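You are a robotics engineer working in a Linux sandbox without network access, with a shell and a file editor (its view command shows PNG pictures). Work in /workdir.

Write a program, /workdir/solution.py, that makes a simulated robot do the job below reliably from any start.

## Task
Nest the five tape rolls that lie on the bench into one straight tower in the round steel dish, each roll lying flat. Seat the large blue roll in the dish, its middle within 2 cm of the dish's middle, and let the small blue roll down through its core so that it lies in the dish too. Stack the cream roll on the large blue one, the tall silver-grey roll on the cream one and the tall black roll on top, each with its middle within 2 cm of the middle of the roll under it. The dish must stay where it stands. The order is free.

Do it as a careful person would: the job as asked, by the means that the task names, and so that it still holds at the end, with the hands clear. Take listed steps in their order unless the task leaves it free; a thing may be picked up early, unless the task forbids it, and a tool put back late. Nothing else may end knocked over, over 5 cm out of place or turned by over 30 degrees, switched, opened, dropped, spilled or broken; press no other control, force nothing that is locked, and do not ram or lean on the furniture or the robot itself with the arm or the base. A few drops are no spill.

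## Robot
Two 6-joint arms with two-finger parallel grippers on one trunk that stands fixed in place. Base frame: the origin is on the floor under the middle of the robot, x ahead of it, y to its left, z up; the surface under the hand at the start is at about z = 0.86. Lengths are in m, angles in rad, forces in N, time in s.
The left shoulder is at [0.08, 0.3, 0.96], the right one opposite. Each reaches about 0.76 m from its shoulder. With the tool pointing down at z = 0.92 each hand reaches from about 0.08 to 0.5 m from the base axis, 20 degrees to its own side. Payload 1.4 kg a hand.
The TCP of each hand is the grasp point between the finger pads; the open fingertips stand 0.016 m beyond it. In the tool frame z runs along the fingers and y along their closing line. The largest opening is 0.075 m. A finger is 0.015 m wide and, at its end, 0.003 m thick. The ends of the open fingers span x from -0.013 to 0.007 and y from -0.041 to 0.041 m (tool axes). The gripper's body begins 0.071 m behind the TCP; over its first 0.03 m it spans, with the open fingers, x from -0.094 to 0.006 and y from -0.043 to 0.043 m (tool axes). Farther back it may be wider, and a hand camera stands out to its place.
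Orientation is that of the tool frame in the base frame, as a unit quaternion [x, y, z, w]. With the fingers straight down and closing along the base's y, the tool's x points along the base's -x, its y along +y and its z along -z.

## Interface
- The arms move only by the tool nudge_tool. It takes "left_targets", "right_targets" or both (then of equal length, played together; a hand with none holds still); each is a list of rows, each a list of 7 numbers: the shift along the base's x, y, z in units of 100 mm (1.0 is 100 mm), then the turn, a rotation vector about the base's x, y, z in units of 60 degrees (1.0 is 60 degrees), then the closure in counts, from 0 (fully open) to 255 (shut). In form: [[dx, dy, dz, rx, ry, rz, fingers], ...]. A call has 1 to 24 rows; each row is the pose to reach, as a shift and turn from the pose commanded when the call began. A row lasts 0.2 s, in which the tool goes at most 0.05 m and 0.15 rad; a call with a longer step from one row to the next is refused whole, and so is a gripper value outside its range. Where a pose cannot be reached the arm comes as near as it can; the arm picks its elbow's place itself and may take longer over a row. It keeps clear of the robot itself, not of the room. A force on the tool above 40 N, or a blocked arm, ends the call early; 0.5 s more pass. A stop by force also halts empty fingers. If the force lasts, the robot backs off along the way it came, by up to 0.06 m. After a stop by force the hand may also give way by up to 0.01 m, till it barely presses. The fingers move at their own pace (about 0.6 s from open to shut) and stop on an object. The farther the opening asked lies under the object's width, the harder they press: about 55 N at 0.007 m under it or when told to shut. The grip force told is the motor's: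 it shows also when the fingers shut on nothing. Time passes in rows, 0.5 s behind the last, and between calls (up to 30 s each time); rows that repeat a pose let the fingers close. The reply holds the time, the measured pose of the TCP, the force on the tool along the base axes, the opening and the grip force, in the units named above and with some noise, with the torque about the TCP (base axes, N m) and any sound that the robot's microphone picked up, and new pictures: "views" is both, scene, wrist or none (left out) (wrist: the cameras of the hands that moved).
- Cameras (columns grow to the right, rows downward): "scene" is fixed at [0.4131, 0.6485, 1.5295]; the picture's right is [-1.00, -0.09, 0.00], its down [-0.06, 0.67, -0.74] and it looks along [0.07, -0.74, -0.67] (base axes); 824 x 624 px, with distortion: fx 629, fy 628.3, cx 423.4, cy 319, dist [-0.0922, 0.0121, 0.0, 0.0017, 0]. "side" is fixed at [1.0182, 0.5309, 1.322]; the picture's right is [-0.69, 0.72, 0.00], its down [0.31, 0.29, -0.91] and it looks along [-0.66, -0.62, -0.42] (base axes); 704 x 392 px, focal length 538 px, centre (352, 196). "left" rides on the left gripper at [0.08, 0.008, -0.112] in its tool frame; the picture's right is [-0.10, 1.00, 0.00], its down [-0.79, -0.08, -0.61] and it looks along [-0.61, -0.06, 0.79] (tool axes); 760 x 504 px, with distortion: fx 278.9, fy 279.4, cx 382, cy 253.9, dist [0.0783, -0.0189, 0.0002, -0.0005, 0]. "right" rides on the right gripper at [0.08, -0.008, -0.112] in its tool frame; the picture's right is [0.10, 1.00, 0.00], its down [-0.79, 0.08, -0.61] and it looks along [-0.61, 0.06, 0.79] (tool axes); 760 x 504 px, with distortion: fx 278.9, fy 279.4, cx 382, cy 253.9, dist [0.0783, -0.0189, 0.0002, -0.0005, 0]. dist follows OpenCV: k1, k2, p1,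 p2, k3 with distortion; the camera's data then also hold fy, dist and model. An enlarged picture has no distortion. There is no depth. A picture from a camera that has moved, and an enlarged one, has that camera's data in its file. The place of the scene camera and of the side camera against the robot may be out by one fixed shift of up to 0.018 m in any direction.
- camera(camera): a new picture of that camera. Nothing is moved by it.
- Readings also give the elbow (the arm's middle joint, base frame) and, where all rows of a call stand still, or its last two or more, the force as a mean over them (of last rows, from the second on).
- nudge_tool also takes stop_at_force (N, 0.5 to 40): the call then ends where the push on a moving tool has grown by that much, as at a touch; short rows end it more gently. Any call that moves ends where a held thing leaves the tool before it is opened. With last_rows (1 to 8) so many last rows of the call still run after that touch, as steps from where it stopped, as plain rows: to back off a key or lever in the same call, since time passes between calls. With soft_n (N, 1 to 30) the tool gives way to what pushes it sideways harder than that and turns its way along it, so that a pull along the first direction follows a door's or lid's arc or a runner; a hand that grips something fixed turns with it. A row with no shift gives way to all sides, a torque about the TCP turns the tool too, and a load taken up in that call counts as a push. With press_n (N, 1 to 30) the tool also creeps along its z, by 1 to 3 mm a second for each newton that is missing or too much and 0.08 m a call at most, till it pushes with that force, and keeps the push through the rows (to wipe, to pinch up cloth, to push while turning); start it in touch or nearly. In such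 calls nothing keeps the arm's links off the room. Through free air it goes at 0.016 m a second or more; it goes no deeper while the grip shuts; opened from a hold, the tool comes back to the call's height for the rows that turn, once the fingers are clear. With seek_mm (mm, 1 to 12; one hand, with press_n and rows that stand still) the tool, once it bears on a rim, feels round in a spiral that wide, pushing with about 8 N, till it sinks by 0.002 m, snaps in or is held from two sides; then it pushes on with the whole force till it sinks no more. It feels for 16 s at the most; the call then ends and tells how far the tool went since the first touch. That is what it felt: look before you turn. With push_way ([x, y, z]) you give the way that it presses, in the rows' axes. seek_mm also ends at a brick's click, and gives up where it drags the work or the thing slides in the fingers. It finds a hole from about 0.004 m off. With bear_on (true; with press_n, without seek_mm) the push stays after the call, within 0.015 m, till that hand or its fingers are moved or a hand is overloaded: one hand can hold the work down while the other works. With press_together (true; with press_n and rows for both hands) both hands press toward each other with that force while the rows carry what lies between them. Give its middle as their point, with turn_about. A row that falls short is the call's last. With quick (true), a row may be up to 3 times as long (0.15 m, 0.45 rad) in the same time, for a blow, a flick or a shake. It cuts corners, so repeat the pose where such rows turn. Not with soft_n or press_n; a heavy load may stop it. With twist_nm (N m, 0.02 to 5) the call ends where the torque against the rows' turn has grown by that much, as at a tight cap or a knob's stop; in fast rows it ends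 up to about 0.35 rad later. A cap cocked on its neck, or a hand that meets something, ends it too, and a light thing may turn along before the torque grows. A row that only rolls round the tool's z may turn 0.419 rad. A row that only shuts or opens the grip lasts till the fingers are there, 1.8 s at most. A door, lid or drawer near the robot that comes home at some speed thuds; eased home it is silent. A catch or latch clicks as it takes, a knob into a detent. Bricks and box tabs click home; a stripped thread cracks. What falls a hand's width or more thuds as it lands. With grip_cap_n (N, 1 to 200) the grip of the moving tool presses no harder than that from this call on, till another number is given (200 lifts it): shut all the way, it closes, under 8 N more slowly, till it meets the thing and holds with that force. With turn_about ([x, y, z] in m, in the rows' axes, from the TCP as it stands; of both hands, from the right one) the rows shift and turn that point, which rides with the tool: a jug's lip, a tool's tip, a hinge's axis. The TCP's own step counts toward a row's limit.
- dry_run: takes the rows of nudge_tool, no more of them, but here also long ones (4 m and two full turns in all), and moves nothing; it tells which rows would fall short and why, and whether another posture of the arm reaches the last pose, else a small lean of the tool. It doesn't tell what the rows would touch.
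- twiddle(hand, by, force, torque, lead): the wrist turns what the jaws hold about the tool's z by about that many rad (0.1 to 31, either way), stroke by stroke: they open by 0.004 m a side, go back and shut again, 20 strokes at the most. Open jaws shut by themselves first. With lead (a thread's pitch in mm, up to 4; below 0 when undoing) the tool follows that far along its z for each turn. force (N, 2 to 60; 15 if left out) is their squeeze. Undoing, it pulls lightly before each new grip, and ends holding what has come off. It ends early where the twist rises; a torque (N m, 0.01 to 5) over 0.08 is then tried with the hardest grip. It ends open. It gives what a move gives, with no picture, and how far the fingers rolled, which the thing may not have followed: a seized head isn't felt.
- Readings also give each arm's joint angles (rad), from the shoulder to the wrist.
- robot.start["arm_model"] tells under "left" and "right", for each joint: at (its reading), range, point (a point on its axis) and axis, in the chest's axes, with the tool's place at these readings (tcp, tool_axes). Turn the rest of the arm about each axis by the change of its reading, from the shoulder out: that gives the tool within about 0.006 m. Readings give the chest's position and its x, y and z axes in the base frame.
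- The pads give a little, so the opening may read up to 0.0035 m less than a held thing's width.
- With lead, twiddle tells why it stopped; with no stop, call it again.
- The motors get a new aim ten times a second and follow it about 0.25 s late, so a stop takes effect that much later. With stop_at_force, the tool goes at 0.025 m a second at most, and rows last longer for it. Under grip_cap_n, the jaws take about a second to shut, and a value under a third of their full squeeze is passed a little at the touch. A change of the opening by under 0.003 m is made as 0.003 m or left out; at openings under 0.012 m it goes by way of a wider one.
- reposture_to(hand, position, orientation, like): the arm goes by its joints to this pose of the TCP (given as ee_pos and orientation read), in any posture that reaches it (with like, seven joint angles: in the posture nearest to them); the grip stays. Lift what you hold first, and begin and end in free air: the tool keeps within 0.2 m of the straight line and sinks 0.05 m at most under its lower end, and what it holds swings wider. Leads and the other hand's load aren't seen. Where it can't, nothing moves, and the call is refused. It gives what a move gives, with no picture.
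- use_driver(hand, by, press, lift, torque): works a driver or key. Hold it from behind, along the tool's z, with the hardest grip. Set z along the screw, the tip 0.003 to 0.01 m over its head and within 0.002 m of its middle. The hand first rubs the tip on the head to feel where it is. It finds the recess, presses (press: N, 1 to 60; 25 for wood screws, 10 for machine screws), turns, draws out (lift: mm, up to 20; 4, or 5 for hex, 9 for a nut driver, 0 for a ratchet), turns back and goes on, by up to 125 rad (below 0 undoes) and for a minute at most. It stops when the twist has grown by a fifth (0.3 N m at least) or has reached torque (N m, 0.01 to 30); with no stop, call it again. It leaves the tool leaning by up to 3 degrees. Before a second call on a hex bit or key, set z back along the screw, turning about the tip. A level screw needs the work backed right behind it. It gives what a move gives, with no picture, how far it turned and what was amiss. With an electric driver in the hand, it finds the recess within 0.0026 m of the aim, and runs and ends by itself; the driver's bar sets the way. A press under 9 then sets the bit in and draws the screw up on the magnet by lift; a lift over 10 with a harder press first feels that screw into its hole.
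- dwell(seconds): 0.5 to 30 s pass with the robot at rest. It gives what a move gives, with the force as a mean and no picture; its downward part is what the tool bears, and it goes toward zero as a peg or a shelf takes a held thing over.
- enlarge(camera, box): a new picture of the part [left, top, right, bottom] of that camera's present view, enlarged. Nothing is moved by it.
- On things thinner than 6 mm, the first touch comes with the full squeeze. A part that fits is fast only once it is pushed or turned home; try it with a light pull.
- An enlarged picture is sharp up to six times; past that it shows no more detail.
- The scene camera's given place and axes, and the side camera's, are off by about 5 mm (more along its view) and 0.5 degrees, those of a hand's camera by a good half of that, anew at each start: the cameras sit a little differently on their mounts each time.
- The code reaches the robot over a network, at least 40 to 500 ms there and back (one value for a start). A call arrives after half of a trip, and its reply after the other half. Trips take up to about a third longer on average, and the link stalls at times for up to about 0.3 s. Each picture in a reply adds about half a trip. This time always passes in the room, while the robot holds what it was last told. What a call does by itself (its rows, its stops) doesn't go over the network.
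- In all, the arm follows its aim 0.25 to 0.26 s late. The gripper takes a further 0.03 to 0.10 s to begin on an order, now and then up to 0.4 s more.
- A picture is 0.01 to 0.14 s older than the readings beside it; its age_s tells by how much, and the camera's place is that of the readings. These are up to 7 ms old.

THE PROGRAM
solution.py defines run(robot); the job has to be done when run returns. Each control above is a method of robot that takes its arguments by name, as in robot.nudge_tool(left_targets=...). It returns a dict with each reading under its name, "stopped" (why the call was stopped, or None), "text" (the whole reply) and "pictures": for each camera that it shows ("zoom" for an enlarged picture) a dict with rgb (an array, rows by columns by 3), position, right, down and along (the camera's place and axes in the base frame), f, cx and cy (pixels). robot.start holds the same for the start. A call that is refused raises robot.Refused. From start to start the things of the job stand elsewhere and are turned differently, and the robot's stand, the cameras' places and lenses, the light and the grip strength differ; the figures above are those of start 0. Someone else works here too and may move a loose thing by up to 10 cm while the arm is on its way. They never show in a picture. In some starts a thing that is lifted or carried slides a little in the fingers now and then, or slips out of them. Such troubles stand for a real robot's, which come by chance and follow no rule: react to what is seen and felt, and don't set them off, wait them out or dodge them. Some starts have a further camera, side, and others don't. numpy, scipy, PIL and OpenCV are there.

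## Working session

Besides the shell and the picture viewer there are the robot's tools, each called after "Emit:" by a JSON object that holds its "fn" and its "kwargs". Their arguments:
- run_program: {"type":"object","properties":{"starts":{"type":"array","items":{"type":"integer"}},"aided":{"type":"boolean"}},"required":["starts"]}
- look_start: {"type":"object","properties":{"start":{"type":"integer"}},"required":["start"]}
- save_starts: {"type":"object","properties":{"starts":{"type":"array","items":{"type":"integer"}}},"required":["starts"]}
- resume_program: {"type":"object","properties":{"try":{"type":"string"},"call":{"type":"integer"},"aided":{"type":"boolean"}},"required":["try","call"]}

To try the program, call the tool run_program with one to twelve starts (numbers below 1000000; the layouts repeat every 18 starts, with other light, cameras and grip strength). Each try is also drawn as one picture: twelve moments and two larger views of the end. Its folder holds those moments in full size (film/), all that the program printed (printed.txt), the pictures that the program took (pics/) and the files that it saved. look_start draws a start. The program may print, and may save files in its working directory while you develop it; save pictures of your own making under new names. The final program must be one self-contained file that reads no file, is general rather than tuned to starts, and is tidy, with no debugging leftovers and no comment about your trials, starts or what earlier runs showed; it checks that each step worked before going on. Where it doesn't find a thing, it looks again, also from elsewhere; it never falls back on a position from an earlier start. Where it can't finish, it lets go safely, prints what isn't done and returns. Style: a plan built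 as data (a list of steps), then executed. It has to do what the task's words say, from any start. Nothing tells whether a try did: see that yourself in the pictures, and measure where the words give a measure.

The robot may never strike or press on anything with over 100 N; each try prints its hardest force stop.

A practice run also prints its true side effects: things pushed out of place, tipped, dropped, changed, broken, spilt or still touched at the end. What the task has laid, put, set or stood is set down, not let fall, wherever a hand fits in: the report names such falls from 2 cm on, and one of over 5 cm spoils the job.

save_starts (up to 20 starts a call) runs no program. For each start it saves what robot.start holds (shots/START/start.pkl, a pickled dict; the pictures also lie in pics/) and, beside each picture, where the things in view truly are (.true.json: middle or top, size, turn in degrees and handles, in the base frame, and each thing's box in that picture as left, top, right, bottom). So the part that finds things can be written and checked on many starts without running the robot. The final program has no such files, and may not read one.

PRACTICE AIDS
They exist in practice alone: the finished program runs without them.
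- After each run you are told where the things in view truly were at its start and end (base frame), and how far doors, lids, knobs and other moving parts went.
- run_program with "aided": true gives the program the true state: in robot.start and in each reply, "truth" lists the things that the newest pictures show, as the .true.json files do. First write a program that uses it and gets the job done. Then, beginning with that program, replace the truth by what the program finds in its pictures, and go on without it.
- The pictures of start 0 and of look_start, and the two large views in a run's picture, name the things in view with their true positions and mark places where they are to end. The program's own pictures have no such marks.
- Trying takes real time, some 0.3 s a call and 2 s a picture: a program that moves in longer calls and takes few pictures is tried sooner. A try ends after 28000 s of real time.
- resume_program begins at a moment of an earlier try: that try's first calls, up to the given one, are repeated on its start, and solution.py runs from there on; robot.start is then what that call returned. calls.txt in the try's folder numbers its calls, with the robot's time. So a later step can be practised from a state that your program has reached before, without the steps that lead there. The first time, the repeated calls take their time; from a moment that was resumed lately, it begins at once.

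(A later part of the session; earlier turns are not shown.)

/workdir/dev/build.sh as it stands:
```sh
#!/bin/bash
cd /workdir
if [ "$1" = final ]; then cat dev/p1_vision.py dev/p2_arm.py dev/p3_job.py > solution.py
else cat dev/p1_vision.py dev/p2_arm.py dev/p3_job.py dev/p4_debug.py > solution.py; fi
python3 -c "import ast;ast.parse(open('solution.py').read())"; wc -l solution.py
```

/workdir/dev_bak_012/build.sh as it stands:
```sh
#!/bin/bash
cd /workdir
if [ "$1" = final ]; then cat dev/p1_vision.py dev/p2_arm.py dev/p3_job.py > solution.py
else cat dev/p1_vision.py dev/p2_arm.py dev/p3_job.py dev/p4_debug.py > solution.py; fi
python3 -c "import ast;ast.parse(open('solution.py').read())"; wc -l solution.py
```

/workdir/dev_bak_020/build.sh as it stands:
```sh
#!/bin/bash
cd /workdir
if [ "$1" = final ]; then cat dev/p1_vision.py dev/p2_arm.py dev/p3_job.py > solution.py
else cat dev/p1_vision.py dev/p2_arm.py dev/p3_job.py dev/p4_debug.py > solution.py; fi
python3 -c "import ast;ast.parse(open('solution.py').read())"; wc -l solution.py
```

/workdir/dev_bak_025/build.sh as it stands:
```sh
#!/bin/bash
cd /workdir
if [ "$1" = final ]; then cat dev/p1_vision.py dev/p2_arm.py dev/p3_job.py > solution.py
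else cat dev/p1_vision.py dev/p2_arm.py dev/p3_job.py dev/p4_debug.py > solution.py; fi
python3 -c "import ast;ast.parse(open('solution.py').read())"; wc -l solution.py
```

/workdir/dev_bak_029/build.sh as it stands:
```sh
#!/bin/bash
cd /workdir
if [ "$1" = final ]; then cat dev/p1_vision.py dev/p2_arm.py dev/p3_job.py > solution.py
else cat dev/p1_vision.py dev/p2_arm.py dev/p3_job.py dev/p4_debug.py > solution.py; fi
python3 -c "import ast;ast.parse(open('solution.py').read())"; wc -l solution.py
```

```bash
cd /workdir && python3 dev/dig.py '032_*' | sed 's/\(NO\|OK\)#[0-9]*(surv[^)]*) //g' | cut -c1-900; for s in 46 24 28; do grep "small.*OK.*T\[" runs/032_start$s/log.txt | tail -1 | cut -c1-140; done; dev/build.sh; cat dev/p5_fault.py >> solution.py; echo "ROUNDS = 16" >> solution.py
```

```text
032_start24 | 33 large l35 | 91 small l30 OK#125(put small e0.80 c0.3 m2.0) | 149 cream l30 OK#203(let_ cream e0.88 c0.3 m2.8) | 192 silve l30 | 227 black r30 | 263 black l35
032_start28 | 33 large l45 | 90 small r50 | 149 cream l30 | 195 silve l30 | 230 black r40 | 265 black l50
032_start46 | 33 large l50 [down 9 calls] | 86 small r50 OK#115(take dish* e0.79 c0.7 m1.0) drop6>6 t4>5 n1 slid2 | 137 cream l30 | 188 silve l30 | 226 black r30 NO#274(pick black e0.00 c0.0 m-0.0) !!229 the black roll isn't where it was | 244 black r45 | 283 black l50
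120   fit#133 small* e0.94 c1.0 m6.4 OK d [2 -2 4] ax [-1.  -0.7] err [7 -12 3] T[551 120 892] t0
123   fit#139 small* e0.94 c1.0 m5.7 OK d [2 -7 7] ax [-0.2 -0.5] err [18 -5 7] T[514 123 892] t0
126   fit#141 small* e0.93 c1.0 m5.9 OK d [-3 5 5] ax [0.2 0.8] err [4 9 5] T[547 118 892] t0
1310 solution.py
```

Emit:
{"fn": "run_program", "kwargs": {"starts": [33,39,41,35], "aided": true}}

```text
start 33: the program ran to its end; ended at 543 s after 234 calls; force stops 0; side effects: none; picture: runs/033_start33/film.png
truly, at the start (base frame, m): masking tape middle [0.491, -0.175, 0.872], turned 6.0 degrees; screw dish middle [0.471, 0.006, 0.881], turned 69.0 degrees; insulating tape middle [0.644, -0.048, 0.869], turned -29.0 degrees; masking tape middle [0.482, 0.179, 0.872], turned 90.0 degrees; duct tape middle [0.548, 0.342, 0.884], turned -82.0 degrees; duct tape middle [0.684, -0.396, 0.884], turned 21.0 degrees; sponge middle [0.71, 0.33, 0.876]; wire basket middle [0.535, 0.59, 0.897], turned -90.0 degrees; drip tray middle [0.535, 0.59, 0.868], turned -90.0 degrees; drive pulley middle [0.7, 0.135, 0.867], turned -90.0 degrees; brass gear middle [0.73, 0.19, 0.866], turned -90.0 degrees; 3 x 10 mm flange screw middle [0.735, -0.173, 0.863], turned 41.0 degrees; push rivet middle [0.724, -0.144, 0.863], turned -37.0 degrees; 3 x 8 mm flange screw middle [0.724, -0.132, 0.863], turned 158.0 degrees; bath start key middle [0.698, 0.515, 0.901], slid to -0.0 (shut 0.0, open 0.002); 3 x 6 mm countersunk screw middle [0.698, -0.073, 0.862], turned 124.0 degrees
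truly, at the end (base frame, m): masking tape middle [0.472, 0.005, 0.886], turned 19.0 degrees; screw dish middle [0.471, 0.006, 0.881], turned 69.0 degrees; insulating tape middle [0.467, 0.011, 0.883], turned -11.0 degrees; masking tape middle [0.471, 0.003, 0.911], turned 69.0 degrees; duct tape middle [0.472, 0.004, 0.948], turned -124.0 degrees; duct tape middle [0.475, 0.006, 0.996], turned 68.0 degrees; wire basket middle [0.535, 0.59, 0.897], turned -90.0 degrees; drip tray middle [0.535, 0.59, 0.868], turned -90.0 degrees
truly, parts that move: bath start key slides from 0 (shut) to 2 (open) mm: -0 at the start, -0 to -0 on the way, -0 at the end; bath lid turns from 0 (shut) to 100 (open) degrees: -0 at the start, -0 to -0 on the way, -0 at the end; bath timer turns from -45 (shut) to 45 (open) degrees: 0 at the start, 0 to 0 on the way, 0 at the end; input selector turns from -55 (shut) to 55 (open) degrees: -55 at the start, -55 to -55 on the way, -55 at the end; test key slides from 0 (shut) to 2 (open) mm: -0 at the start, -0 to -0 on the way, -0 at the end; volume knob turns from -135 (shut) to 135 (open) degrees: -135 at the start, -135 to -135 on the way, -135 at the end; outer nylon roller turns from 0 (shut) to 360 (open) degrees: 0 at the start, 0 to 0 on the way, 0 at the end
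BLIND large
FAULT large [69]
Setback: injected drop.
Setback: the right arm was stopped: stopped in row 4 (right hand): the held thing left the tool; the commanded pose is now the measured one.
The tower stands in the dish.

start 39: the program ran to its end; ended at 610 s after 256 calls; force stops 0; side effects: none; picture: runs/033_start39/film.png
truly, at the start (base frame, m): masking tape middle [0.511, -0.157, 0.872], turned 46.0 degrees; screw dish middle [0.542, 0.09, 0.881], turned -135.0 degrees; insulating tape middle [0.666, -0.198, 0.869], turned -105.0 degrees; masking tape middle [0.502, 0.315, 0.872], turned -18.0 degrees; duct tape middle [0.66, 0.33, 0.884], turned -90.0 degrees; duct tape middle [0.592, -0.315, 0.884], turned 8.0 degrees; sponge middle [0.76, 0.38, 0.876]; drive pulley middle [0.75, 0.185, 0.867], turned -90.0 degrees; felt oil applicator middle [0.53, -0.66, 0.886], turned -90.0 degrees; wire basket middle [0.585, 0.64, 0.897], turned -90.0 degrees; drip tray middle [0.585, 0.64, 0.868], turned -90.0 degrees; brass gear middle [0.78, 0.24, 0.866], turned -90.0 degrees; stripped tape transport middle [0.765, 0.1, 0.868], turned -87.0 degrees; 3 x 10 mm flange screw middle [0.785, -0.123, 0.863], turned 41.0 degrees; 3 x 8 mm tapping screw middle [0.767, -0.084, 0.862], turned 15.0 degrees; push rivet middle [0.774, -0.094, 0.863], turned -37.0 degrees
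truly, at the end (base frame, m): masking tape middle [0.545, 0.094, 0.886], turned 49.0 degrees; screw dish middle [0.542, 0.09, 0.881], turned -135.0 degrees; insulating tape middle [0.549, 0.093, 0.883], turned -74.0 degrees; masking tape middle [0.548, 0.09, 0.911], turned -35.0 degrees; duct tape middle [0.547, 0.09, 0.948], turned -139.0 degrees; duct tape middle [0.545, 0.092, 0.996], turned 36.0 degrees
truly, parts that move: input selector turns from -55 (shut) to 55 (open) degrees: -55 at the start, -55 to -55 on the way, -55 at the end; bath start key slides from 0 (shut) to 2 (open) mm: -0 at the start, -0 to -0 on the way, -0 at the end; volume knob turns from -135 (shut) to 135 (open) degrees: -135 at the start, -135 to -135 on the way, -135 at the end; joint cross turns from -40 (shut) to 40 (open) degrees: -30.9 at the start, -30.9 to -30.9 on the way, -30.9 at the end; bath lid turns from 0 (shut) to 100 (open) degrees: -0 at the start, -0 to -0 on the way, -0 at the end; bath timer turns from -45 (shut) to 45 (open) degrees: 0 at the start, 0 to 0 on the way, 0 at the end; test key slides from 0 (shut) to 2 (open) mm: -0 at the start, -0 to -0 on the way, -0 at the end
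BLIND black
FAULT silve [53]
Setback: injected drop.
Setback: the fingers don't get round the wall of the silver-grey roll.
The tower stands in the dish.

start 41: the program ran to its end; ended at 456 s after 204 calls; force stops 0; side effects: none; picture: runs/033_start41/film.png
truly, at the start (base frame, m): masking tape middle [0.456, -0.261, 0.872], turned -126.0 degrees; screw dish middle [0.539, 0.015, 0.881], turned -5.0 degrees; insulating tape middle [0.642, -0.148, 0.869], turned -50.0 degrees; masking tape middle [0.513, 0.173, 0.872], turned 1.0 degrees; duct tape middle [0.531, 0.319, 0.884], turned -12.0 degrees; duct tape middle [0.52, -0.422, 0.884], turned -177.0 degrees; sponge middle [0.71, 0.33, 0.876]; wire basket middle [0.535, 0.59, 0.897], turned -90.0 degrees; drip tray middle [0.535, 0.59, 0.868], turned -90.0 degrees; drive pulley middle [0.7, 0.135, 0.867], turned -90.0 degrees; brass gear middle [0.73, 0.19, 0.866], turned -90.0 degrees; bath start key middle [0.698, 0.515, 0.901], slid to -0.0 (shut 0.0, open 0.002); nylon pinion middle [0.76, 0.125, 0.866], turned -90.0 degrees; stripped tape transport middle [0.715, 0.05, 0.868], turned -87.0 degrees; bath timer middle [0.692, 0.61, 0.895], turned to 0.0 degrees (shut -45.0, open 45.0); felt oil applicator middle [0.48, -0.71, 0.886], turned -90.0 degrees
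truly, at the end (base frame, m): masking tape middle [0.54, 0.019, 0.886], turned -63.0 degrees; screw dish middle [0.539, 0.015, 0.881], turned -5.0 degrees; insulating tape middle [0.547, 0.016, 0.883], turned -33.0 degrees; masking tape middle [0.539, 0.007, 0.911], turned -16.0 degrees; duct tape middle [0.541, 0.009, 0.948], turned -48.0 degrees; duct tape middle [0.543, 0.017, 0.996], turned -129.0 degrees; wire basket middle [0.535, 0.59, 0.897], turned -90.0 degrees; drip tray middle [0.535, 0.59, 0.868], turned -90.0 degrees; sponge middle [0.71, 0.33, 0.876]
truly, parts that move: bath start key slides from 0 (shut) to 2 (open) mm: -0 at the start, -0 to -0 on the way, -0 at the end; bath timer turns from -45 (shut) to 45 (open) degrees: 0 at the start, 0 to 0 on the way, 0 at the end; bath lid turns from 0 (shut) to 100 (open) degrees: -0 at the start, -0 to -0 on the way, -0 at the end; input selector turns from -55 (shut) to 55 (open) degrees: -55 at the start, -55 to -55 on the way, -55 at the end
BLIND cream
Setback: the silver-grey roll isn't where it was.
FAULT silve [72]
Setback: injected drop.
The tower stands in the dish.

start 35: the program ran to its end; ended at 415 s after 166 calls; force stops 0; side effects: none; picture: runs/033_start35/film.png
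truly, at the start (base frame, m): masking tape middle [0.462, -0.255, 0.872], turned 172.0 degrees; screw dish middle [0.491, 0.01, 0.881], turned 19.0 degrees; insulating tape middle [0.643, -0.167, 0.869], turned -5.0 degrees; masking tape middle [0.464, 0.214, 0.872], turned -94.0 degrees; duct tape middle [0.61, 0.28, 0.884], turned -90.0 degrees; duct tape middle [0.62, -0.343, 0.884], turned -168.0 degrees; sponge middle [0.71, 0.33, 0.876]; wire basket middle [0.535, 0.59, 0.897], turned -90.0 degrees; drip tray middle [0.535, 0.59, 0.868], turned -90.0 degrees; drive pulley middle [0.7, 0.135, 0.867], turned -90.0 degrees; brass gear middle [0.73, 0.19, 0.866], turned -90.0 degrees; bath start key middle [0.698, 0.515, 0.901], slid to -0.0 (shut 0.0, open 0.002); nylon pinion middle [0.76, 0.125, 0.866], turned -90.0 degrees; stripped tape transport middle [0.715, 0.05, 0.868], turned -87.0 degrees; bath timer middle [0.692, 0.61, 0.895], turned to 0.0 degrees (shut -45.0, open 45.0); 3 x 8 mm tapping screw middle [0.702, -0.105, 0.862], turned -12.0 degrees
truly, at the end (base frame, m): masking tape middle [0.486, 0.012, 0.886], turned -160.0 degrees; screw dish middle [0.491, 0.01, 0.881], turned 19.0 degrees; insulating tape middle [0.494, 0.009, 0.883], turned 17.0 degrees; masking tape middle [0.491, 0.017, 0.911], turned -113.0 degrees; duct tape middle [0.491, 0.016, 0.948], turned -124.0 degrees; duct tape middle [0.487, 0.022, 0.996], turned -124.0 degrees; wire basket middle [0.535, 0.59, 0.897], turned -90.0 degrees; drip tray middle [0.535, 0.59, 0.868], turned -90.0 degrees
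truly, parts that move: bath start key slides from 0 (shut) to 2 (open) mm: -0 at the start, -0 to -0 on the way, -0 at the end; bath timer turns from -45 (shut) to 45 (open) degrees: 0 at the start, 0 to 0 on the way, 0 at the end; bath lid turns from 0 (shut) to 100 (open) degrees: -0 at the start, -0 to -0 on the way, -0 at the end
BLIND large
FAULT large [41]
Setback: injected drop.
The tower stands in the dish.
```

```bash
cd /workdir && dev/build.sh final && awk 'length>120{print FNR}' solution.py && python3 - <<'E'
import ast,re,collections
s=open('/workdir/solution.py').read(); t=ast.parse(s)
words=collections.Counter(re.findall(r'[A-Za-z_]\w*',re.sub(r'#.*','',s)))
names=set()
for n in ast.walk(t):
    if isinstance(n,(ast.FunctionDef,ast.ClassDef)): names.add(n.name)
    if isinstance(n,ast.Name) and isinstance(n.ctx,ast.Store): names.add(n.id)
    if isinstance(n,ast.Attribute) and isinstance(n.ctx,ast.Store): names.add(n.attr)
    if isinstance(n,ast.alias): names.add(n.asname or n.name)
    if isinstance(n,ast.arg): names.add(n.arg)
print('single-use:',[n for n in names if words[n]<2])
for f in ast.walk(t):
    if isinstance(f,ast.FunctionDef):
        st={n.id for n in ast.walk(f) if isinstance(n,ast.Name) and isinstance(n.ctx,ast.Store)}|{a.arg for a in f.args.args}
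        ld={n.id for n in ast.walk(f) if isinstance(n,ast.Name) and isinstance(n.ctx,ast.Load)}
        if st-ld-{'_','self'}: print(f.name,st-ld)
print(re.findall(r'truth|open\(|pickle|aided|print\(.*',s))
E
cp solution.py final_v3.py.txt; sed -n '/^LOOKOUTS/,/^def seat/p;/    def survey/,/    def sight_lying/p' solution.py
```

```text
1214 solution.py
single-use: ['__getitem__']
['print(f"Setback: {trouble}.")', 'print(f"Not done: the {step.roll.name} isn\'t seated {\'in\' if step.inside else \'on\'} the {step.base.name}.")', 'print("The tower stands in the dish.")']
LOOKOUTS = np.array([(x, y * side) for side in (1, -1) for x, y in ((0.4, 0.38), (0.58, 0.34), (0.6, 0.1), (0.4, 0.1))])
HAND_RANGE = 0.45   # how far off a hand camera can place a roll


def lying_at(shape, point):
    """The place of a thing that lies flat on the bench under a point."""
    return Place(np.r_[point[:2], BENCH_Z + shape.foot + shape.height], UP)


def seat(step, base):
    def survey(self):
        """Map all things afresh: by the fixed cameras, then again with an arm moved, and by its camera."""
        self.search.begin(self.places)
        self.search.search_fixed()
        for point in self.search.lookouts():
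            arm, idle = self.arms if point[1] > 0 else self.arms[::-1]
            self.park(idle)
            way = np.r_[point, 0] - arm.base
            position = arm.base + np.clip(across(way) - 0.11, 0.26, 0.44) * unit(way) + (BENCH_Z + 0.2) * UP
            self.travel(arm, Pose(position, pointing(arm.heading(position), 0.45)))
            self.search.search_fixed()
            if self.search.missing:
                self.search.search(self.level_look(arm))
        for arm in self.arms:
            self.park(arm)
        self.places = dict(self.search.found)
        self.spots = {**{shape: place.top for shape, place in self.places.items() if shape is not DISH}, **self.spots}

    def level_look(self, arm):
        """The hand camera's view; till the arm has its bearings, it is set level by the clearest thing on the bench."""
        view = arm.look()
        if not arm.oriented:
            fits = [locate(view, shape, place, 0.03, 0.1) for shape, place in assign(view, THINGS, {}).items()]
            fits = [fit for fit in fits if fit.sure and fit.merit > 3 and fit.place.tilt < 0.16]
            if fits:
                arm.level_by(view, max(fits, key=lambda fit: fit.merit).place)
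        return view

    def sight_lying(self, arm, view, shape, spread, lean):
```

Emit:
{"fn": "run_program", "kwargs": {"starts": [80,81,82,83,84,85,86,87,88,89,90,91]}}

```text
start 80: the program ran to its end; ended at 340 s after 158 calls; force stops 0; side effects: none; picture: runs/034_start80/film.png
truly, at the start (base frame, m): masking tape middle [0.455, -0.183, 0.872], turned -180.0 degrees; screw dish middle [0.513, -0.001, 0.881], turned -47.0 degrees; insulating tape middle [0.623, -0.195, 0.869], turned -124.0 degrees; masking tape middle [0.468, 0.207, 0.872], turned -175.0 degrees; duct tape middle [0.503, 0.357, 0.884], turned 23.0 degrees; duct tape middle [0.642, -0.431, 0.884], turned 85.0 degrees; sponge middle [0.71, 0.33, 0.876]; wire basket middle [0.535, 0.59, 0.897], turned -90.0 degrees; drip tray middle [0.535, 0.59, 0.868], turned -90.0 degrees; drive pulley middle [0.7, 0.135, 0.867], turned -90.0 degrees; brass gear middle [0.73, 0.19, 0.866], turned -90.0 degrees; 3 x 10 mm flange screw middle [0.735, -0.173, 0.863], turned 41.0 degrees; 3 x 8 mm tapping screw middle [0.717, -0.134, 0.862], turned 15.0 degrees; 3 x 8 mm tapping screw middle [0.702, -0.105, 0.862], turned -12.0 degrees; push rivet middle [0.724, -0.144, 0.863], turned -37.0 degrees; 3 x 8 mm flange screw middle [0.724, -0.132, 0.863], turned 158.0 degrees
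truly, at the end (base frame, m): masking tape middle [0.509, 0.003, 0.886], turned -170.0 degrees; screw dish middle [0.513, -0.001, 0.881], turned -47.0 degrees; insulating tape middle [0.515, -0.001, 0.883], turned -133.0 degrees; masking tape middle [0.516, -0.003, 0.911], turned 168.0 degrees; duct tape middle [0.515, -0.004, 0.948], turned -6.0 degrees; duct tape middle [0.51, -0.005, 0.996], turned 137.0 degrees; wire basket middle [0.535, 0.59, 0.897], turned -90.0 degrees; drip tray middle [0.535, 0.59, 0.868], turned -90.0 degrees
truly, parts that move: bath start key slides from 0 (shut) to 2 (open) mm: -0 at the start, -0 to -0 on the way, -0 at the end; bath timer turns from -45 (shut) to 45 (open) degrees: 0 at the start, 0 to 0 on the way, 0 at the end; bath lid turns from 0 (shut) to 100 (open) degrees: -0 at the start, -0 to -0 on the way, -0 at the end; input selector turns from -55 (shut) to 55 (open) degrees: -55 at the start, -55 to -55 on the way, -55 at the end; test key slides from 0 (shut) to 2 (open) mm: -0 at the start, -0 to -0 on the way, -0 at the end; outer nylon roller turns from 0 (shut) to 360 (open) degrees: 0 at the start, 0 to 0 on the way, 0 at the end
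The tower stands in the dish.

start 81: the program ran to its end; ended at 461 s after 215 calls; force stops 0; side effects: none; picture: runs/034_start81/film.png
truly, at the start (base frame, m): masking tape middle [0.395, -0.149, 0.872], turned 174.0 degrees; screw dish middle [0.495, 0.034, 0.881], turned 86.0 degrees; insulating tape middle [0.546, -0.22, 0.869], turned 146.0 degrees; masking tape middle [0.473, 0.23, 0.872], turned -89.0 degrees; duct tape middle [0.48, 0.38, 0.884], turned 127.0 degrees; duct tape middle [0.597, -0.354, 0.884], turned 59.0 degrees; 3 x 10 mm flange screw middle [0.685, -0.123, 0.863], turned 41.0 degrees; push rivet middle [0.674, -0.094, 0.863], turned -37.0 degrees; 3 x 8 mm tapping screw middle [0.667, -0.084, 0.862], turned 15.0 degrees; 2.5 x 4 mm tapping screw middle [0.681, -0.099, 0.863], turned -90.0 degrees; input selector middle [0.675, -0.52, 0.891], turned to -55.0 degrees (shut -55.0, open 55.0); 3 x 8 mm flange screw middle [0.674, -0.082, 0.863], turned 158.0 degrees; 3 x 8 mm tapping screw middle [0.652, -0.055, 0.862], turned -12.0 degrees; thin panel nut middle [0.689, -0.098, 0.861], turned -72.0 degrees; felt oil applicator middle [0.43, -0.66, 0.886], turned -90.0 degrees; 3 x 4 mm tapping screw middle [0.672, -0.071, 0.863], turned -90.0 degrees
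truly, at the end (base frame, m): masking tape middle [0.491, 0.038, 0.886], turned -179.0 degrees; screw dish middle [0.495, 0.034, 0.881], turned 86.0 degrees; insulating tape middle [0.496, 0.034, 0.883], turned 171.0 degrees; masking tape middle [0.492, 0.035, 0.911], turned -110.0 degrees; duct tape middle [0.495, 0.032, 0.948], turned 104.0 degrees; duct tape middle [0.495, 0.035, 0.996], turned 110.0 degrees; felt oil applicator middle [0.43, -0.66, 0.886], turned -90.0 degrees; wire basket middle [0.485, 0.64, 0.897], turned -90.0 degrees; drip tray middle [0.485, 0.64, 0.868], turned -90.0 degrees; sponge middle [0.66, 0.38, 0.876]; drive pulley middle [0.65, 0.185, 0.867], turned -90.0 degrees
truly, parts that move: input selector turns from -55 (shut) to 55 (open) degrees: -55 at the start, -55 to -55 on the way, -55 at the end; bath start key slides from 0 (shut) to 2 (open) mm: -0 at the start, -0 to -0 on the way, -0 at the end; bath timer turns from -45 (shut) to 45 (open) degrees: 0 at the start, 0 to 0 on the way, 0 at the end; bath lid turns from 0 (shut) to 100 (open) degrees: -0 at the start, -0 to -0 on the way, -0 at the end; outer nylon roller turns from 0 (shut) to 360 (open) degrees: 0 at the start, 0 to 0 on the way, 0 at the end; test key slides from 0 (shut) to 2 (open) mm: -0 at the start, -0 to -0 on the way, -0 at the end
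Setback: the fingers don't get round the wall of the small blue roll.
Setback: the fingers don't get round the wall of the small blue roll.
Setback: the fingers don't get round the wall of the small blue roll.
The tower stands in the dish.

start 82: the program ran to its end; ended at 400 s after 185 calls; force stops 0; side effects: none; picture: runs/034_start82/film.png
truly, at the start (base frame, m): masking tape middle [0.486, -0.16, 0.872], turned -157.0 degrees; screw dish middle [0.543, 0.119, 0.881], turned 166.0 degrees; insulating tape middle [0.635, -0.096, 0.869], turned 23.0 degrees; masking tape middle [0.449, 0.285, 0.872], turned 10.0 degrees; duct tape middle [0.586, 0.444, 0.884], turned 79.0 degrees; duct tape middle [0.677, -0.234, 0.884], turned -80.0 degrees; felt oil applicator middle [0.48, -0.61, 0.886], turned -90.0 degrees; input selector middle [0.725, -0.47, 0.891], turned to -55.0 degrees (shut -55.0, open 55.0); flat screwdriver middle [0.675, -0.58, 0.875], turned -87.0 degrees; drive pulley middle [0.7, 0.235, 0.867], turned -90.0 degrees; tin of oiled felt middle [0.58, -0.655, 0.866], turned -90.0 degrees; volume knob middle [0.725, -0.535, 0.891], turned to -135.0 degrees (shut -135.0, open 135.0); 3 x 10 mm flange screw middle [0.735, -0.073, 0.863], turned 41.0 degrees; push rivet middle [0.724, -0.044, 0.863], turned -37.0 degrees; 3 x 8 mm tapping screw middle [0.717, -0.034, 0.862], turned 15.0 degrees; 3 x 8 mm flange screw middle [0.724, -0.032, 0.863], turned 158.0 degrees
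truly, at the end (base frame, m): masking tape middle [0.544, 0.114, 0.886], turned -107.0 degrees; screw dish middle [0.542, 0.118, 0.881], turned 167.0 degrees; insulating tape middle [0.548, 0.121, 0.883], turned 19.0 degrees; masking tape middle [0.545, 0.114, 0.911], turned -8.0 degrees; duct tape middle [0.545, 0.112, 0.948], turned 42.0 degrees; duct tape middle [0.549, 0.111, 0.996], turned -17.0 degrees; felt oil applicator middle [0.48, -0.61, 0.886], turned -90.0 degrees
truly, parts that move: input selector turns from -55 (shut) to 55 (open) degrees: -55 at the start, -55 to -55 on the way, -55 at the end; volume knob turns from -135 (shut) to 135 (open) degrees: -135 at the start, -135 to -135 on the way, -135 at the end; bath start key slides from 0 (shut) to 2 (open) mm: -0 at the start, -0 to -0 on the way, -0 at the end; bath timer turns from -45 (shut) to 45 (open) degrees: 0 at the start, 0 to 0 on the way, 0 at the end; bath lid turns from 0 (shut) to 100 (open) degrees: -0 at the start, -0 to -0 on the way, -0 at the end; test key slides from 0 (shut) to 2 (open) mm: -0 at the start, -0 to -0 on the way, -0 at the end; outer nylon roller turns from 0 (shut) to 360 (open) degrees: 0 at the start, 0 to 0 on the way, 0 at the end; joint yoke turns from -40 (shut) to 40 (open) degrees: 2.2 at the start, 2.2 to 2.2 on the way, 2.2 at the end
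The tower stands in the dish.

start 83: the program ran to its end; ended at 364 s after 160 calls; force stops 0; side effects: none; picture: runs/034_start83/film.png
truly, at the start (base frame, m): masking tape middle [0.476, -0.229, 0.872], turned -84.0 degrees; screw dish middle [0.529, -0.044, 0.881], turned -158.0 degrees; insulating tape middle [0.667, -0.257, 0.869], turned 119.0 degrees; masking tape middle [0.455, 0.174, 0.872], turned -118.0 degrees; duct tape middle [0.61, 0.28, 0.884], turned -90.0 degrees; duct tape middle [0.587, -0.385, 0.884], turned 104.0 degrees; sponge middle [0.71, 0.33, 0.876]; wire basket middle [0.535, 0.59, 0.897], turned -90.0 degrees; drip tray middle [0.535, 0.59, 0.868], turned -90.0 degrees; drive pulley middle [0.7, 0.135, 0.867], turned -90.0 degrees; brass gear middle [0.73, 0.19, 0.866], turned -90.0 degrees; 3 x 10 mm flange screw middle [0.735, -0.173, 0.863], turned 41.0 degrees; 3 x 8 mm tapping screw middle [0.717, -0.134, 0.862], turned 15.0 degrees; 3 x 8 mm tapping screw middle [0.702, -0.105, 0.862], turned -12.0 degrees; push rivet middle [0.724, -0.144, 0.863], turned -37.0 degrees; 3 x 8 mm flange screw middle [0.724, -0.132, 0.863], turned 158.0 degrees
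truly, at the end (base frame, m): masking tape middle [0.53, -0.048, 0.886], turned -66.0 degrees; screw dish middle [0.529, -0.044, 0.881], turned -158.0 degrees; insulating tape middle [0.53, -0.041, 0.883], turned 137.0 degrees; masking tape middle [0.53, -0.051, 0.911], turned -137.0 degrees; duct tape middle [0.528, -0.05, 0.948], turned -127.0 degrees; duct tape middle [0.525, -0.046, 0.996], turned 157.0 degrees; wire basket middle [0.535, 0.59, 0.897], turned -90.0 degrees; drip tray middle [0.535, 0.59, 0.868], turned -90.0 degrees
truly, parts that move: bath start key slides from 0 (shut) to 2 (open) mm: -0 at the start, -0 to -0 on the way, -0 at the end; bath lid turns from 0 (shut) to 100 (open) degrees: -0 at the start, -0 to -0 on the way, -0 at the end; bath timer turns from -45 (shut) to 45 (open) degrees: 0 at the start, 0 to 0 on the way, 0 at the end
The tower stands in the dish.

start 84: the program ran to its end; ended at 386 s after 164 calls; force stops 0; side effects: none; picture: runs/034_start84/film.png
truly, at the start (base frame, m): masking tape middle [0.471, -0.117, 0.872], turned -9.0 degrees; screw dish middle [0.422, 0.072, 0.881], turned -99.0 degrees; insulating tape middle [0.62, -0.166, 0.869], turned 57.0 degrees; masking tape middle [0.419, 0.242, 0.872], turned -78.0 degrees; duct tape middle [0.508, 0.453, 0.884], turned 146.0 degrees; duct tape middle [0.581, -0.288, 0.884], turned -84.0 degrees; sponge middle [0.66, 0.38, 0.876]; drive pulley middle [0.65, 0.185, 0.867], turned -90.0 degrees; brass gear middle [0.68, 0.24, 0.866], turned -90.0 degrees; stripped tape transport middle [0.665, 0.1, 0.868], turned -87.0 degrees; nylon pinion middle [0.71, 0.175, 0.866], turned -90.0 degrees; 3 x 10 mm flange screw middle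 [0.685, -0.123, 0.863], turned 41.0 degrees; 3 x 8 mm tapping screw middle [0.694, -0.13, 0.862], turned -37.0 degrees; push rivet middle [0.674, -0.094, 0.863], turned -37.0 degrees; 3 x 8 mm tapping screw middle [0.667, -0.084, 0.862], turned 15.0 degrees; 2.5 x 4 mm tapping screw middle [0.674, -0.09, 0.863], turned -90.0 degrees
truly, at the end (base frame, m): masking tape middle [0.421, 0.075, 0.886], turned 11.0 degrees; screw dish middle [0.422, 0.072, 0.881], turned -99.0 degrees; insulating tape middle [0.427, 0.073, 0.883], turned 71.0 degrees; masking tape middle [0.419, 0.074, 0.911], turned -84.0 degrees; duct tape middle [0.422, 0.071, 0.948], turned 93.0 degrees; duct tape middle [0.423, 0.071, 0.996], turned -25.0 degrees; wire basket middle [0.485, 0.64, 0.897], turned -90.0 degrees; sponge middle [0.66, 0.38, 0.876]; drip tray middle [0.485, 0.64, 0.868], turned -90.0 degrees; drive pulley middle [0.65, 0.185, 0.867], turned -90.0 degrees; felt oil applicator middle [0.43, -0.66, 0.886], turned -90.0 degrees; brass gear middle [0.68, 0.24, 0.866], turned -90.0 degrees
truly, parts that move: input selector turns from -55 (shut) to 55 (open) degrees: -55 at the start, -55 to -55 on the way, -55 at the end; bath start key slides from 0 (shut) to 2 (open) mm: -0 at the start, -0 to -0 on the way, -0 at the end; bath lid turns from 0 (shut) to 100 (open) degrees: -0 at the start, -0 to -0 on the way, -0 at the end; bath timer turns from -45 (shut) to 45 (open) degrees: 0 at the start, 0 to 0 on the way, 0 at the end; joint yoke turns from -40 (shut) to 40 (open) degrees: 2.2 at the start, 2.2 to 2.2 on the way, 2.2 at the end
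The tower stands in the dish.

start 85: the program ran to its end; ended at 390 s after 195 calls; force stops 0; side effects: none; picture: runs/034_start85/film.png
truly, at the start (base frame, m): masking tape middle [0.459, -0.126, 0.872], turned -86.0 degrees; screw dish middle [0.411, 0.07, 0.881], turned -3.0 degrees; insulating tape middle [0.594, -0.195, 0.869], turned -72.0 degrees; masking tape middle [0.36, 0.24, 0.872], turned 8.0 degrees; duct tape middle [0.438, 0.394, 0.884], turned 157.0 degrees; duct tape middle [0.565, -0.37, 0.884], turned 169.0 degrees; sponge middle [0.61, 0.38, 0.876]; brass gear middle [0.63, 0.24, 0.866], turned -90.0 degrees; drive pulley middle [0.6, 0.185, 0.867], turned -90.0 degrees; nylon pinion middle [0.66, 0.175, 0.866], turned -90.0 degrees; stripped tape transport middle [0.615, 0.1, 0.868], turned -87.0 degrees; 3 x 10 mm flange screw middle [0.635, -0.123, 0.863], turned 41.0 degrees; push rivet middle [0.624, -0.094, 0.863], turned -37.0 degrees; 3 x 6 mm tapping screw middle [0.608, 0.014, 0.862], turned -98.0 degrees; 2.5 x 4 mm tapping screw middle [0.631, -0.099, 0.863], turned -90.0 degrees; 2.5 x 4 mm tapping screw middle [0.624, -0.09, 0.863], turned -90.0 degrees
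truly, at the end (base frame, m): masking tape middle [0.406, 0.074, 0.886], turned -56.0 degrees; screw dish middle [0.411, 0.07, 0.881], turned -3.0 degrees; insulating tape middle [0.41, 0.072, 0.883], turned -35.0 degrees; masking tape middle [0.41, 0.07, 0.911], turned 14.0 degrees; duct tape middle [0.411, 0.071, 0.948], turned 58.0 degrees; duct tape middle [0.407, 0.072, 0.996], turned -146.0 degrees; sponge middle [0.61, 0.38, 0.876]; drive pulley middle [0.6, 0.185, 0.867], turned -90.0 degrees; wire basket middle [0.435, 0.64, 0.897], turned -90.0 degrees; drip tray middle [0.435, 0.64, 0.868], turned -90.0 degrees; brass gear middle [0.63, 0.24, 0.866], turned -90.0 degrees; felt oil applicator middle [0.38, -0.66, 0.886], turned -90.0 degrees; stripped tape transport middle [0.615, 0.1, 0.868], turned -87.0 degrees; nylon pinion middle [0.66, 0.175, 0.866], turned -90.0 degrees
truly, parts that move: input selector turns from -55 (shut) to 55 (open) degrees: -55 at the start, -55 to -55 on the way, -55 at the end; bath lid turns from 0 (shut) to 100 (open) degrees: -0 at the start, -0 to -0 on the way, -0 at the end; bath start key slides from 0 (shut) to 2 (open) mm: -0 at the start, -0 to -0 on the way, -0 at the end; bath timer turns from -45 (shut) to 45 (open) degrees: 0 at the start, 0 to 0 on the way, 0 at the end; volume knob turns from -135 (shut) to 135 (open) degrees: -135 at the start, -135 to -135 on the way, -135 at the end; test key slides from 0 (shut) to 2 (open) mm: -0 at the start, -0 to -0 on the way, -0 at the end
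Setback: the right arm was stopped: stopped in row 7 (right hand): the held thing left the tool; the commanded pose is now the measured one.
Setback: the left arm was stopped: stopped in row 4 (left hand): the held thing left the tool; the commanded pose is now the measured one.
The tower stands in the dish.

start 86: the program ran to its end; ended at 516 s after 218 calls; force stops 0; side effects: none; picture: runs/034_start86/film.png
truly, at the start (base frame, m): masking tape middle [0.523, -0.142, 0.872], turned -132.0 degrees; screw dish middle [0.564, 0.087, 0.881], turned 41.0 degrees; insulating tape middle [0.693, -0.155, 0.869], turned -63.0 degrees; masking tape middle [0.508, 0.271, 0.872], turned 7.0 degrees; duct tape middle [0.66, 0.33, 0.884], turned -90.0 degrees; duct tape middle [0.713, -0.306, 0.884], turned -147.0 degrees; drive pulley middle [0.75, 0.185, 0.867], turned -90.0 degrees; sponge middle [0.76, 0.38, 0.876]; felt oil applicator middle [0.53, -0.66, 0.886], turned -90.0 degrees; brass gear middle [0.78, 0.24, 0.866], turned -90.0 degrees; wire basket middle [0.585, 0.64, 0.897], turned -90.0 degrees; drip tray middle [0.585, 0.64, 0.868], turned -90.0 degrees; stripped tape transport middle [0.765, 0.1, 0.868], turned -87.0 degrees; 3 x 10 mm flange screw middle [0.785, -0.123, 0.863], turned 41.0 degrees; 3 x 8 mm tapping screw middle [0.767, -0.084, 0.862], turned 15.0 degrees; push rivet middle [0.774, -0.094, 0.863], turned -37.0 degrees
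truly, at the end (base frame, m): masking tape middle [0.567, 0.083, 0.886], turned -111.0 degrees; screw dish middle [0.564, 0.086, 0.881], turned 42.0 degrees; insulating tape middle [0.567, 0.09, 0.883], turned -36.0 degrees; masking tape middle [0.569, 0.083, 0.911], turned -7.0 degrees; duct tape middle [0.567, 0.083, 0.948], turned -112.0 degrees; duct tape middle [0.571, 0.085, 0.996], turned -149.0 degrees
truly, parts that move: input selector turns from -55 (shut) to 55 (open) degrees: -55 at the start, -55 to -55 on the way, -55 at the end; bath start key slides from 0 (shut) to 2 (open) mm: -0 at the start, -0 to -0 on the way, -0 at the end; bath lid turns from 0 (shut) to 100 (open) degrees: -0 at the start, -0 to -0 on the way, -0 at the end; bath timer turns from -45 (shut) to 45 (open) degrees: 0 at the start, 0 to 0 on the way, 0 at the end; test key slides from 0 (shut) to 2 (open) mm: -0 at the start, -0 to -0 on the way, -0 at the end; volume knob turns from -135 (shut) to 135 (open) degrees: -135 at the start, -135 to -135 on the way, -135 at the end; outer nylon roller turns from 0 (shut) to 360 (open) degrees: 0 at the start, 0 to 0 on the way, 0 at the end; joint yoke turns from -40 (shut) to 40 (open) degrees: 2.2 at the start, 2.2 to 2.2 on the way, 2.2 at the end
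Setback: the right hand can't reach there with its hold on the black roll.
Setback: the right hand can't reach there with its hold on the black roll.
The tower stands in the dish.

start 87: the program ran to its end; ended at 404 s after 184 calls; force stops 0; side effects: none; picture: runs/034_start87/film.png
truly, at the start (base frame, m): masking tape middle [0.491, -0.175, 0.872], turned 6.0 degrees; screw dish middle [0.471, 0.006, 0.881], turned 69.0 degrees; insulating tape middle [0.644, -0.048, 0.869], turned -29.0 degrees; masking tape middle [0.482, 0.179, 0.872], turned 90.0 degrees; duct tape middle [0.548, 0.342, 0.884], turned -82.0 degrees; duct tape middle [0.684, -0.396, 0.884], turned 21.0 degrees; sponge middle [0.71, 0.33, 0.876]; wire basket middle [0.535, 0.59, 0.897], turned -90.0 degrees; drip tray middle [0.535, 0.59, 0.868], turned -90.0 degrees; drive pulley middle [0.7, 0.135, 0.867], turned -90.0 degrees; brass gear middle [0.73, 0.19, 0.866], turned -90.0 degrees; 3 x 10 mm flange screw middle [0.735, -0.173, 0.863], turned 41.0 degrees; 3 x 8 mm tapping screw middle [0.717, -0.134, 0.862], turned 15.0 degrees; push rivet middle [0.724, -0.144, 0.863], turned -37.0 degrees; 3 x 8 mm flange screw middle [0.724, -0.132, 0.863], turned 158.0 degrees; bath start key middle [0.698, 0.515, 0.901], slid to -0.0 (shut 0.0, open 0.002)
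truly, at the end (base frame, m): masking tape middle [0.473, 0.005, 0.886], turned 34.0 degrees; screw dish middle [0.471, 0.006, 0.881], turned 69.0 degrees; insulating tape middle [0.474, 0.011, 0.883], turned -22.0 degrees; masking tape middle [0.472, 0.007, 0.911], turned 75.0 degrees; duct tape middle [0.471, 0.007, 0.948], turned -120.0 degrees; duct tape middle [0.478, 0.014, 0.996], turned 68.0 degrees; wire basket middle [0.535, 0.59, 0.897], turned -90.0 degrees; drip tray middle [0.535, 0.59, 0.868], turned -90.0 degrees
truly, parts that move: bath start key slides from 0 (shut) to 2 (open) mm: -0 at the start, -0 to -0 on the way, -0 at the end; joint cross turns from -40 (shut) to 40 (open) degrees: -30.9 at the start, -30.9 to -30.9 on the way, -30.9 at the end; joint yoke turns from -40 (shut) to 40 (open) degrees: 2.2 at the start, 2.2 to 2.2 on the way, 2.2 at the end; bath timer turns from -45 (shut) to 45 (open) degrees: 0 at the start, 0 to 0 on the way, 0 at the end; bath lid turns from 0 (shut) to 100 (open) degrees: -0 at the start, -0 to -0 on the way, -0 at the end; outer nylon roller turns from 0 (shut) to 360 (open) degrees: 0 at the start, 0 to 0 on the way, 0 at the end; test key slides from 0 (shut) to 2 (open) mm: -0 at the start, -0 to -0 on the way, -0 at the end
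Setback: the large blue roll isn't where it was.
The tower stands in the dish.

start 88: the program ran to its end; ended at 930 s after 422 calls; force stops 0; side effects: none; picture: runs/034_start88/film.png
truly, at the start (base frame, m): masking tape middle [0.403, -0.253, 0.872], turned 57.0 degrees; screw dish middle [0.413, 0.069, 0.881], turned -17.0 degrees; insulating tape middle [0.483, -0.085, 0.869], turned -2.0 degrees; masking tape middle [0.4, 0.229, 0.872], turned -90.0 degrees; duct tape middle [0.478, 0.393, 0.884], turned -61.0 degrees; duct tape middle [0.568, -0.261, 0.884], turned -39.0 degrees; sponge middle [0.61, 0.38, 0.876]; brass gear middle [0.63, 0.24, 0.866], turned -90.0 degrees; nylon pinion middle [0.66, 0.175, 0.866], turned -90.0 degrees; 3 x 10 mm flange screw middle [0.635, -0.123, 0.863], turned 41.0 degrees; stripped tape transport middle [0.615, 0.1, 0.868], turned -87.0 degrees; 3 x 8 mm tapping screw middle [0.644, -0.13, 0.862], turned -37.0 degrees; push rivet middle [0.624, -0.094, 0.863], turned -37.0 degrees; 3 x 8 mm tapping screw middle [0.617, -0.084, 0.862], turned 15.0 degrees; 2.5 x 4 mm tapping screw middle [0.624, -0.09, 0.863], turned -90.0 degrees; 3 x 8 mm flange screw middle [0.624, -0.082, 0.863], turned 158.0 degrees
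truly, at the end (base frame, m): masking tape middle [0.418, 0.065, 0.886], turned 102.0 degrees; screw dish middle [0.413, 0.068, 0.881], turned -15.0 degrees; masking tape middle [0.418, 0.067, 0.911], turned -84.0 degrees; duct tape middle [0.417, 0.066, 0.948], turned -114.0 degrees; duct tape middle [0.414, 0.068, 0.996], turned 22.0 degrees; drive pulley middle [0.6, 0.185, 0.867], turned -90.0 degrees; sponge middle [0.61, 0.38, 0.876]; brass gear middle [0.63, 0.24, 0.866], turned -90.0 degrees; felt oil applicator middle [0.38, -0.66, 0.886], turned -90.0 degrees; wire basket middle [0.435, 0.64, 0.897], turned -90.0 degrees; drip tray middle [0.435, 0.64, 0.868], turned -90.0 degrees; 3 x 8 mm tapping screw middle [0.617, -0.084, 0.862], turned 15.0 degrees; stripped tape transport middle [0.615, 0.1, 0.868], turned -87.0 degrees; push rivet middle [0.624, -0.094, 0.863], turned -37.0 degrees; 2.5 x 4 mm tapping screw middle [0.624, -0.09, 0.863], turned -90.0 degrees; 3 x 8 mm tapping screw middle [0.602, -0.055, 0.862], turned -12.0 degrees
truly, parts that move: input selector turns from -55 (shut) to 55 (open) degrees: -55 at the start, -55 to -55 on the way, -55 at the end; bath start key slides from 0 (shut) to 2 (open) mm: -0 at the start, -0 to -0 on the way, -0 at the end; bath lid turns from 0 (shut) to 100 (open) degrees: -0 at the start, -0 to -0 on the way, -0 at the end; bath timer turns from -45 (shut) to 45 (open) degrees: 0 at the start, 0 to 0 on the way, 0 at the end
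The tower stands in the dish.

start 89: the program ran to its end; ended at 354 s after 171 calls; force stops 0; side effects: none; picture: runs/034_start89/film.png
truly, at the start (base frame, m): masking tape middle [0.462, -0.255, 0.872], turned 172.0 degrees; screw dish middle [0.491, 0.01, 0.881], turned 19.0 degrees; insulating tape middle [0.643, -0.167, 0.869], turned -5.0 degrees; masking tape middle [0.464, 0.214, 0.872], turned -94.0 degrees; duct tape middle [0.61, 0.28, 0.884], turned -90.0 degrees; duct tape middle [0.62, -0.343, 0.884], turned -168.0 degrees; sponge middle [0.71, 0.33, 0.876]; wire basket middle [0.535, 0.59, 0.897], turned -90.0 degrees; drip tray middle [0.535, 0.59, 0.868], turned -90.0 degrees; drive pulley middle [0.7, 0.135, 0.867], turned -90.0 degrees; brass gear middle [0.73, 0.19, 0.866], turned -90.0 degrees; bath start key middle [0.698, 0.515, 0.901], slid to -0.0 (shut 0.0, open 0.002); nylon pinion middle [0.76, 0.125, 0.866], turned -90.0 degrees; stripped tape transport middle [0.715, 0.05, 0.868], turned -87.0 degrees; bath timer middle [0.692, 0.61, 0.895], turned to 0.0 degrees (shut -45.0, open 45.0); 3 x 8 mm tapping screw middle [0.702, -0.105, 0.862], turned -12.0 degrees
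truly, at the end (base frame, m): masking tape middle [0.492, 0.005, 0.886], turned -161.0 degrees; screw dish middle [0.491, 0.01, 0.881], turned 19.0 degrees; insulating tape middle [0.493, 0.013, 0.883], turned 16.0 degrees; masking tape middle [0.492, 0.007, 0.911], turned -106.0 degrees; duct tape middle [0.492, 0.009, 0.948], turned -113.0 degrees; duct tape middle [0.491, 0.01, 0.996], turned -124.0 degrees; wire basket middle [0.535, 0.59, 0.897], turned -90.0 degrees; drip tray middle [0.535, 0.59, 0.868], turned -90.0 degrees
truly, parts that move: bath start key slides from 0 (shut) to 2 (open) mm: -0 at the start, -0 to -0 on the way, -0 at the end; bath timer turns from -45 (shut) to 45 (open) degrees: 0 at the start, 0 to 0 on the way, 0 at the end; bath lid turns from 0 (shut) to 100 (open) degrees: -0 at the start, -0 to -0 on the way, -0 at the end
Setback: the cream roll isn't where it was.
The tower stands in the dish.

start 90: the program ran to its end; ended at 362 s after 159 calls; force stops 0; side effects: none; picture: runs/034_start90/film.png
truly, at the start (base frame, m): masking tape middle [0.469, -0.22, 0.872], turned -84.0 degrees; screw dish middle [0.529, 0.066, 0.881], turned -74.0 degrees; insulating tape middle [0.649, -0.248, 0.869], turned -144.0 degrees; masking tape middle [0.466, 0.264, 0.872], turned -89.0 degrees; duct tape middle [0.61, 0.28, 0.884], turned -90.0 degrees; duct tape middle [0.542, -0.375, 0.884], turned -81.0 degrees; 3 x 10 mm flange screw middle [0.735, -0.173, 0.863], turned 41.0 degrees; push rivet middle [0.724, -0.144, 0.863], turned -37.0 degrees; 3 x 8 mm flange screw middle [0.724, -0.132, 0.863], turned 158.0 degrees; 3 x 8 mm tapping screw middle [0.744, -0.18, 0.862], turned -37.0 degrees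; wire basket middle [0.535, 0.59, 0.897], turned -90.0 degrees; drip tray middle [0.535, 0.59, 0.868], turned -90.0 degrees; thin panel nut middle [0.739, -0.148, 0.861], turned -72.0 degrees; 3.5 x 8 mm mushroom head screw middle [0.749, -0.153, 0.863], turned -58.0 degrees; 3 x 8 mm tapping screw middle [0.759, -0.159, 0.862], turned 165.0 degrees; 3.5 x 10 mm tapping screw middle [0.717, -0.079, 0.862], turned 167.0 degrees
truly, at the end (base frame, m): masking tape middle [0.534, 0.064, 0.886], turned -84.0 degrees; screw dish middle [0.529, 0.066, 0.881], turned -74.0 degrees; insulating tape middle [0.531, 0.066, 0.883], turned -96.0 degrees; masking tape middle [0.534, 0.065, 0.911], turned -135.0 degrees; duct tape middle [0.532, 0.063, 0.948], turned -94.0 degrees; duct tape middle [0.533, 0.065, 0.996], turned -22.0 degrees; wire basket middle [0.535, 0.59, 0.897], turned -90.0 degrees; drip tray middle [0.535, 0.59, 0.868], turned -90.0 degrees; sponge middle [0.71, 0.33, 0.876]
truly, parts that move: bath start key slides from 0 (shut) to 2 (open) mm: -0 at the start, -0 to -0 on the way, -0 at the end; bath lid turns from 0 (shut) to 100 (open) degrees: -0 at the start, -0 to -0 on the way, -0 at the end; bath timer turns from -45 (shut) to 45 (open) degrees: 0 at the start, 0 to 0 on the way, 0 at the end
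The tower stands in the dish.

start 91: the program ran to its end; ended at 429 s after 188 calls; force stops 0; side effects: none; picture: runs/034_start91/film.png
truly, at the start (base frame, m): masking tape middle [0.477, -0.072, 0.872], turned -84.0 degrees; screw dish middle [0.518, 0.163, 0.881], turned -17.0 degrees; insulating tape middle [0.618, -0.034, 0.869], turned -98.0 degrees; masking tape middle [0.475, 0.326, 0.872], turned -4.0 degrees; duct tape middle [0.61, 0.38, 0.884], turned -90.0 degrees; duct tape middle [0.517, -0.343, 0.884], turned 82.0 degrees; drive pulley middle [0.7, 0.235, 0.867], turned -90.0 degrees; felt oil applicator middle [0.48, -0.61, 0.886], turned -90.0 degrees; brass gear middle [0.73, 0.29, 0.866], turned -90.0 degrees; sponge middle [0.71, 0.43, 0.876]; stripped tape transport middle [0.715, 0.15, 0.868], turned -87.0 degrees; input selector middle [0.725, -0.47, 0.891], turned to -55.0 degrees (shut -55.0, open 55.0); nylon pinion middle [0.76, 0.225, 0.866], turned -90.0 degrees; flat screwdriver middle [0.675, -0.58, 0.875], turned -87.0 degrees; 3 x 6 mm tapping screw middle [0.708, 0.064, 0.862], turned -98.0 degrees; 3 x 8 mm tapping screw middle [0.702, 0.052, 0.862], turned 169.0 degrees
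truly, at the end (base frame, m): masking tape middle [0.515, 0.158, 0.886], turned -26.0 degrees; screw dish middle [0.518, 0.163, 0.881], turned -17.0 degrees; insulating tape middle [0.519, 0.163, 0.883], turned -75.0 degrees; masking tape middle [0.523, 0.159, 0.911], turned -29.0 degrees; duct tape middle [0.526, 0.162, 0.948], turned -120.0 degrees; duct tape middle [0.531, 0.163, 0.996], turned 148.0 degrees; felt oil applicator middle [0.48, -0.61, 0.886], turned -90.0 degrees
truly, parts that move: input selector turns from -55 (shut) to 55 (open) degrees: -55 at the start, -55 to -55 on the way, -55 at the end; volume knob turns from -135 (shut) to 135 (open) degrees: -135 at the start, -135 to -135 on the way, -135 at the end; bath start key slides from 0 (shut) to 2 (open) mm: -0 at the start, -0 to -0 on the way, -0 at the end; bath lid turns from 0 (shut) to 100 (open) degrees: -0 at the start, -0 to -0 on the way, -0 at the end; dryer door turns from 0 (shut) to 110 (open) degrees: 0 at the start, 0 to 0 on the way, 0 at the end; bath timer turns from -45 (shut) to 45 (open) degrees: 0 at the start, 0 to 0 on the way, 0 at the end
The tower stands in the dish.
```

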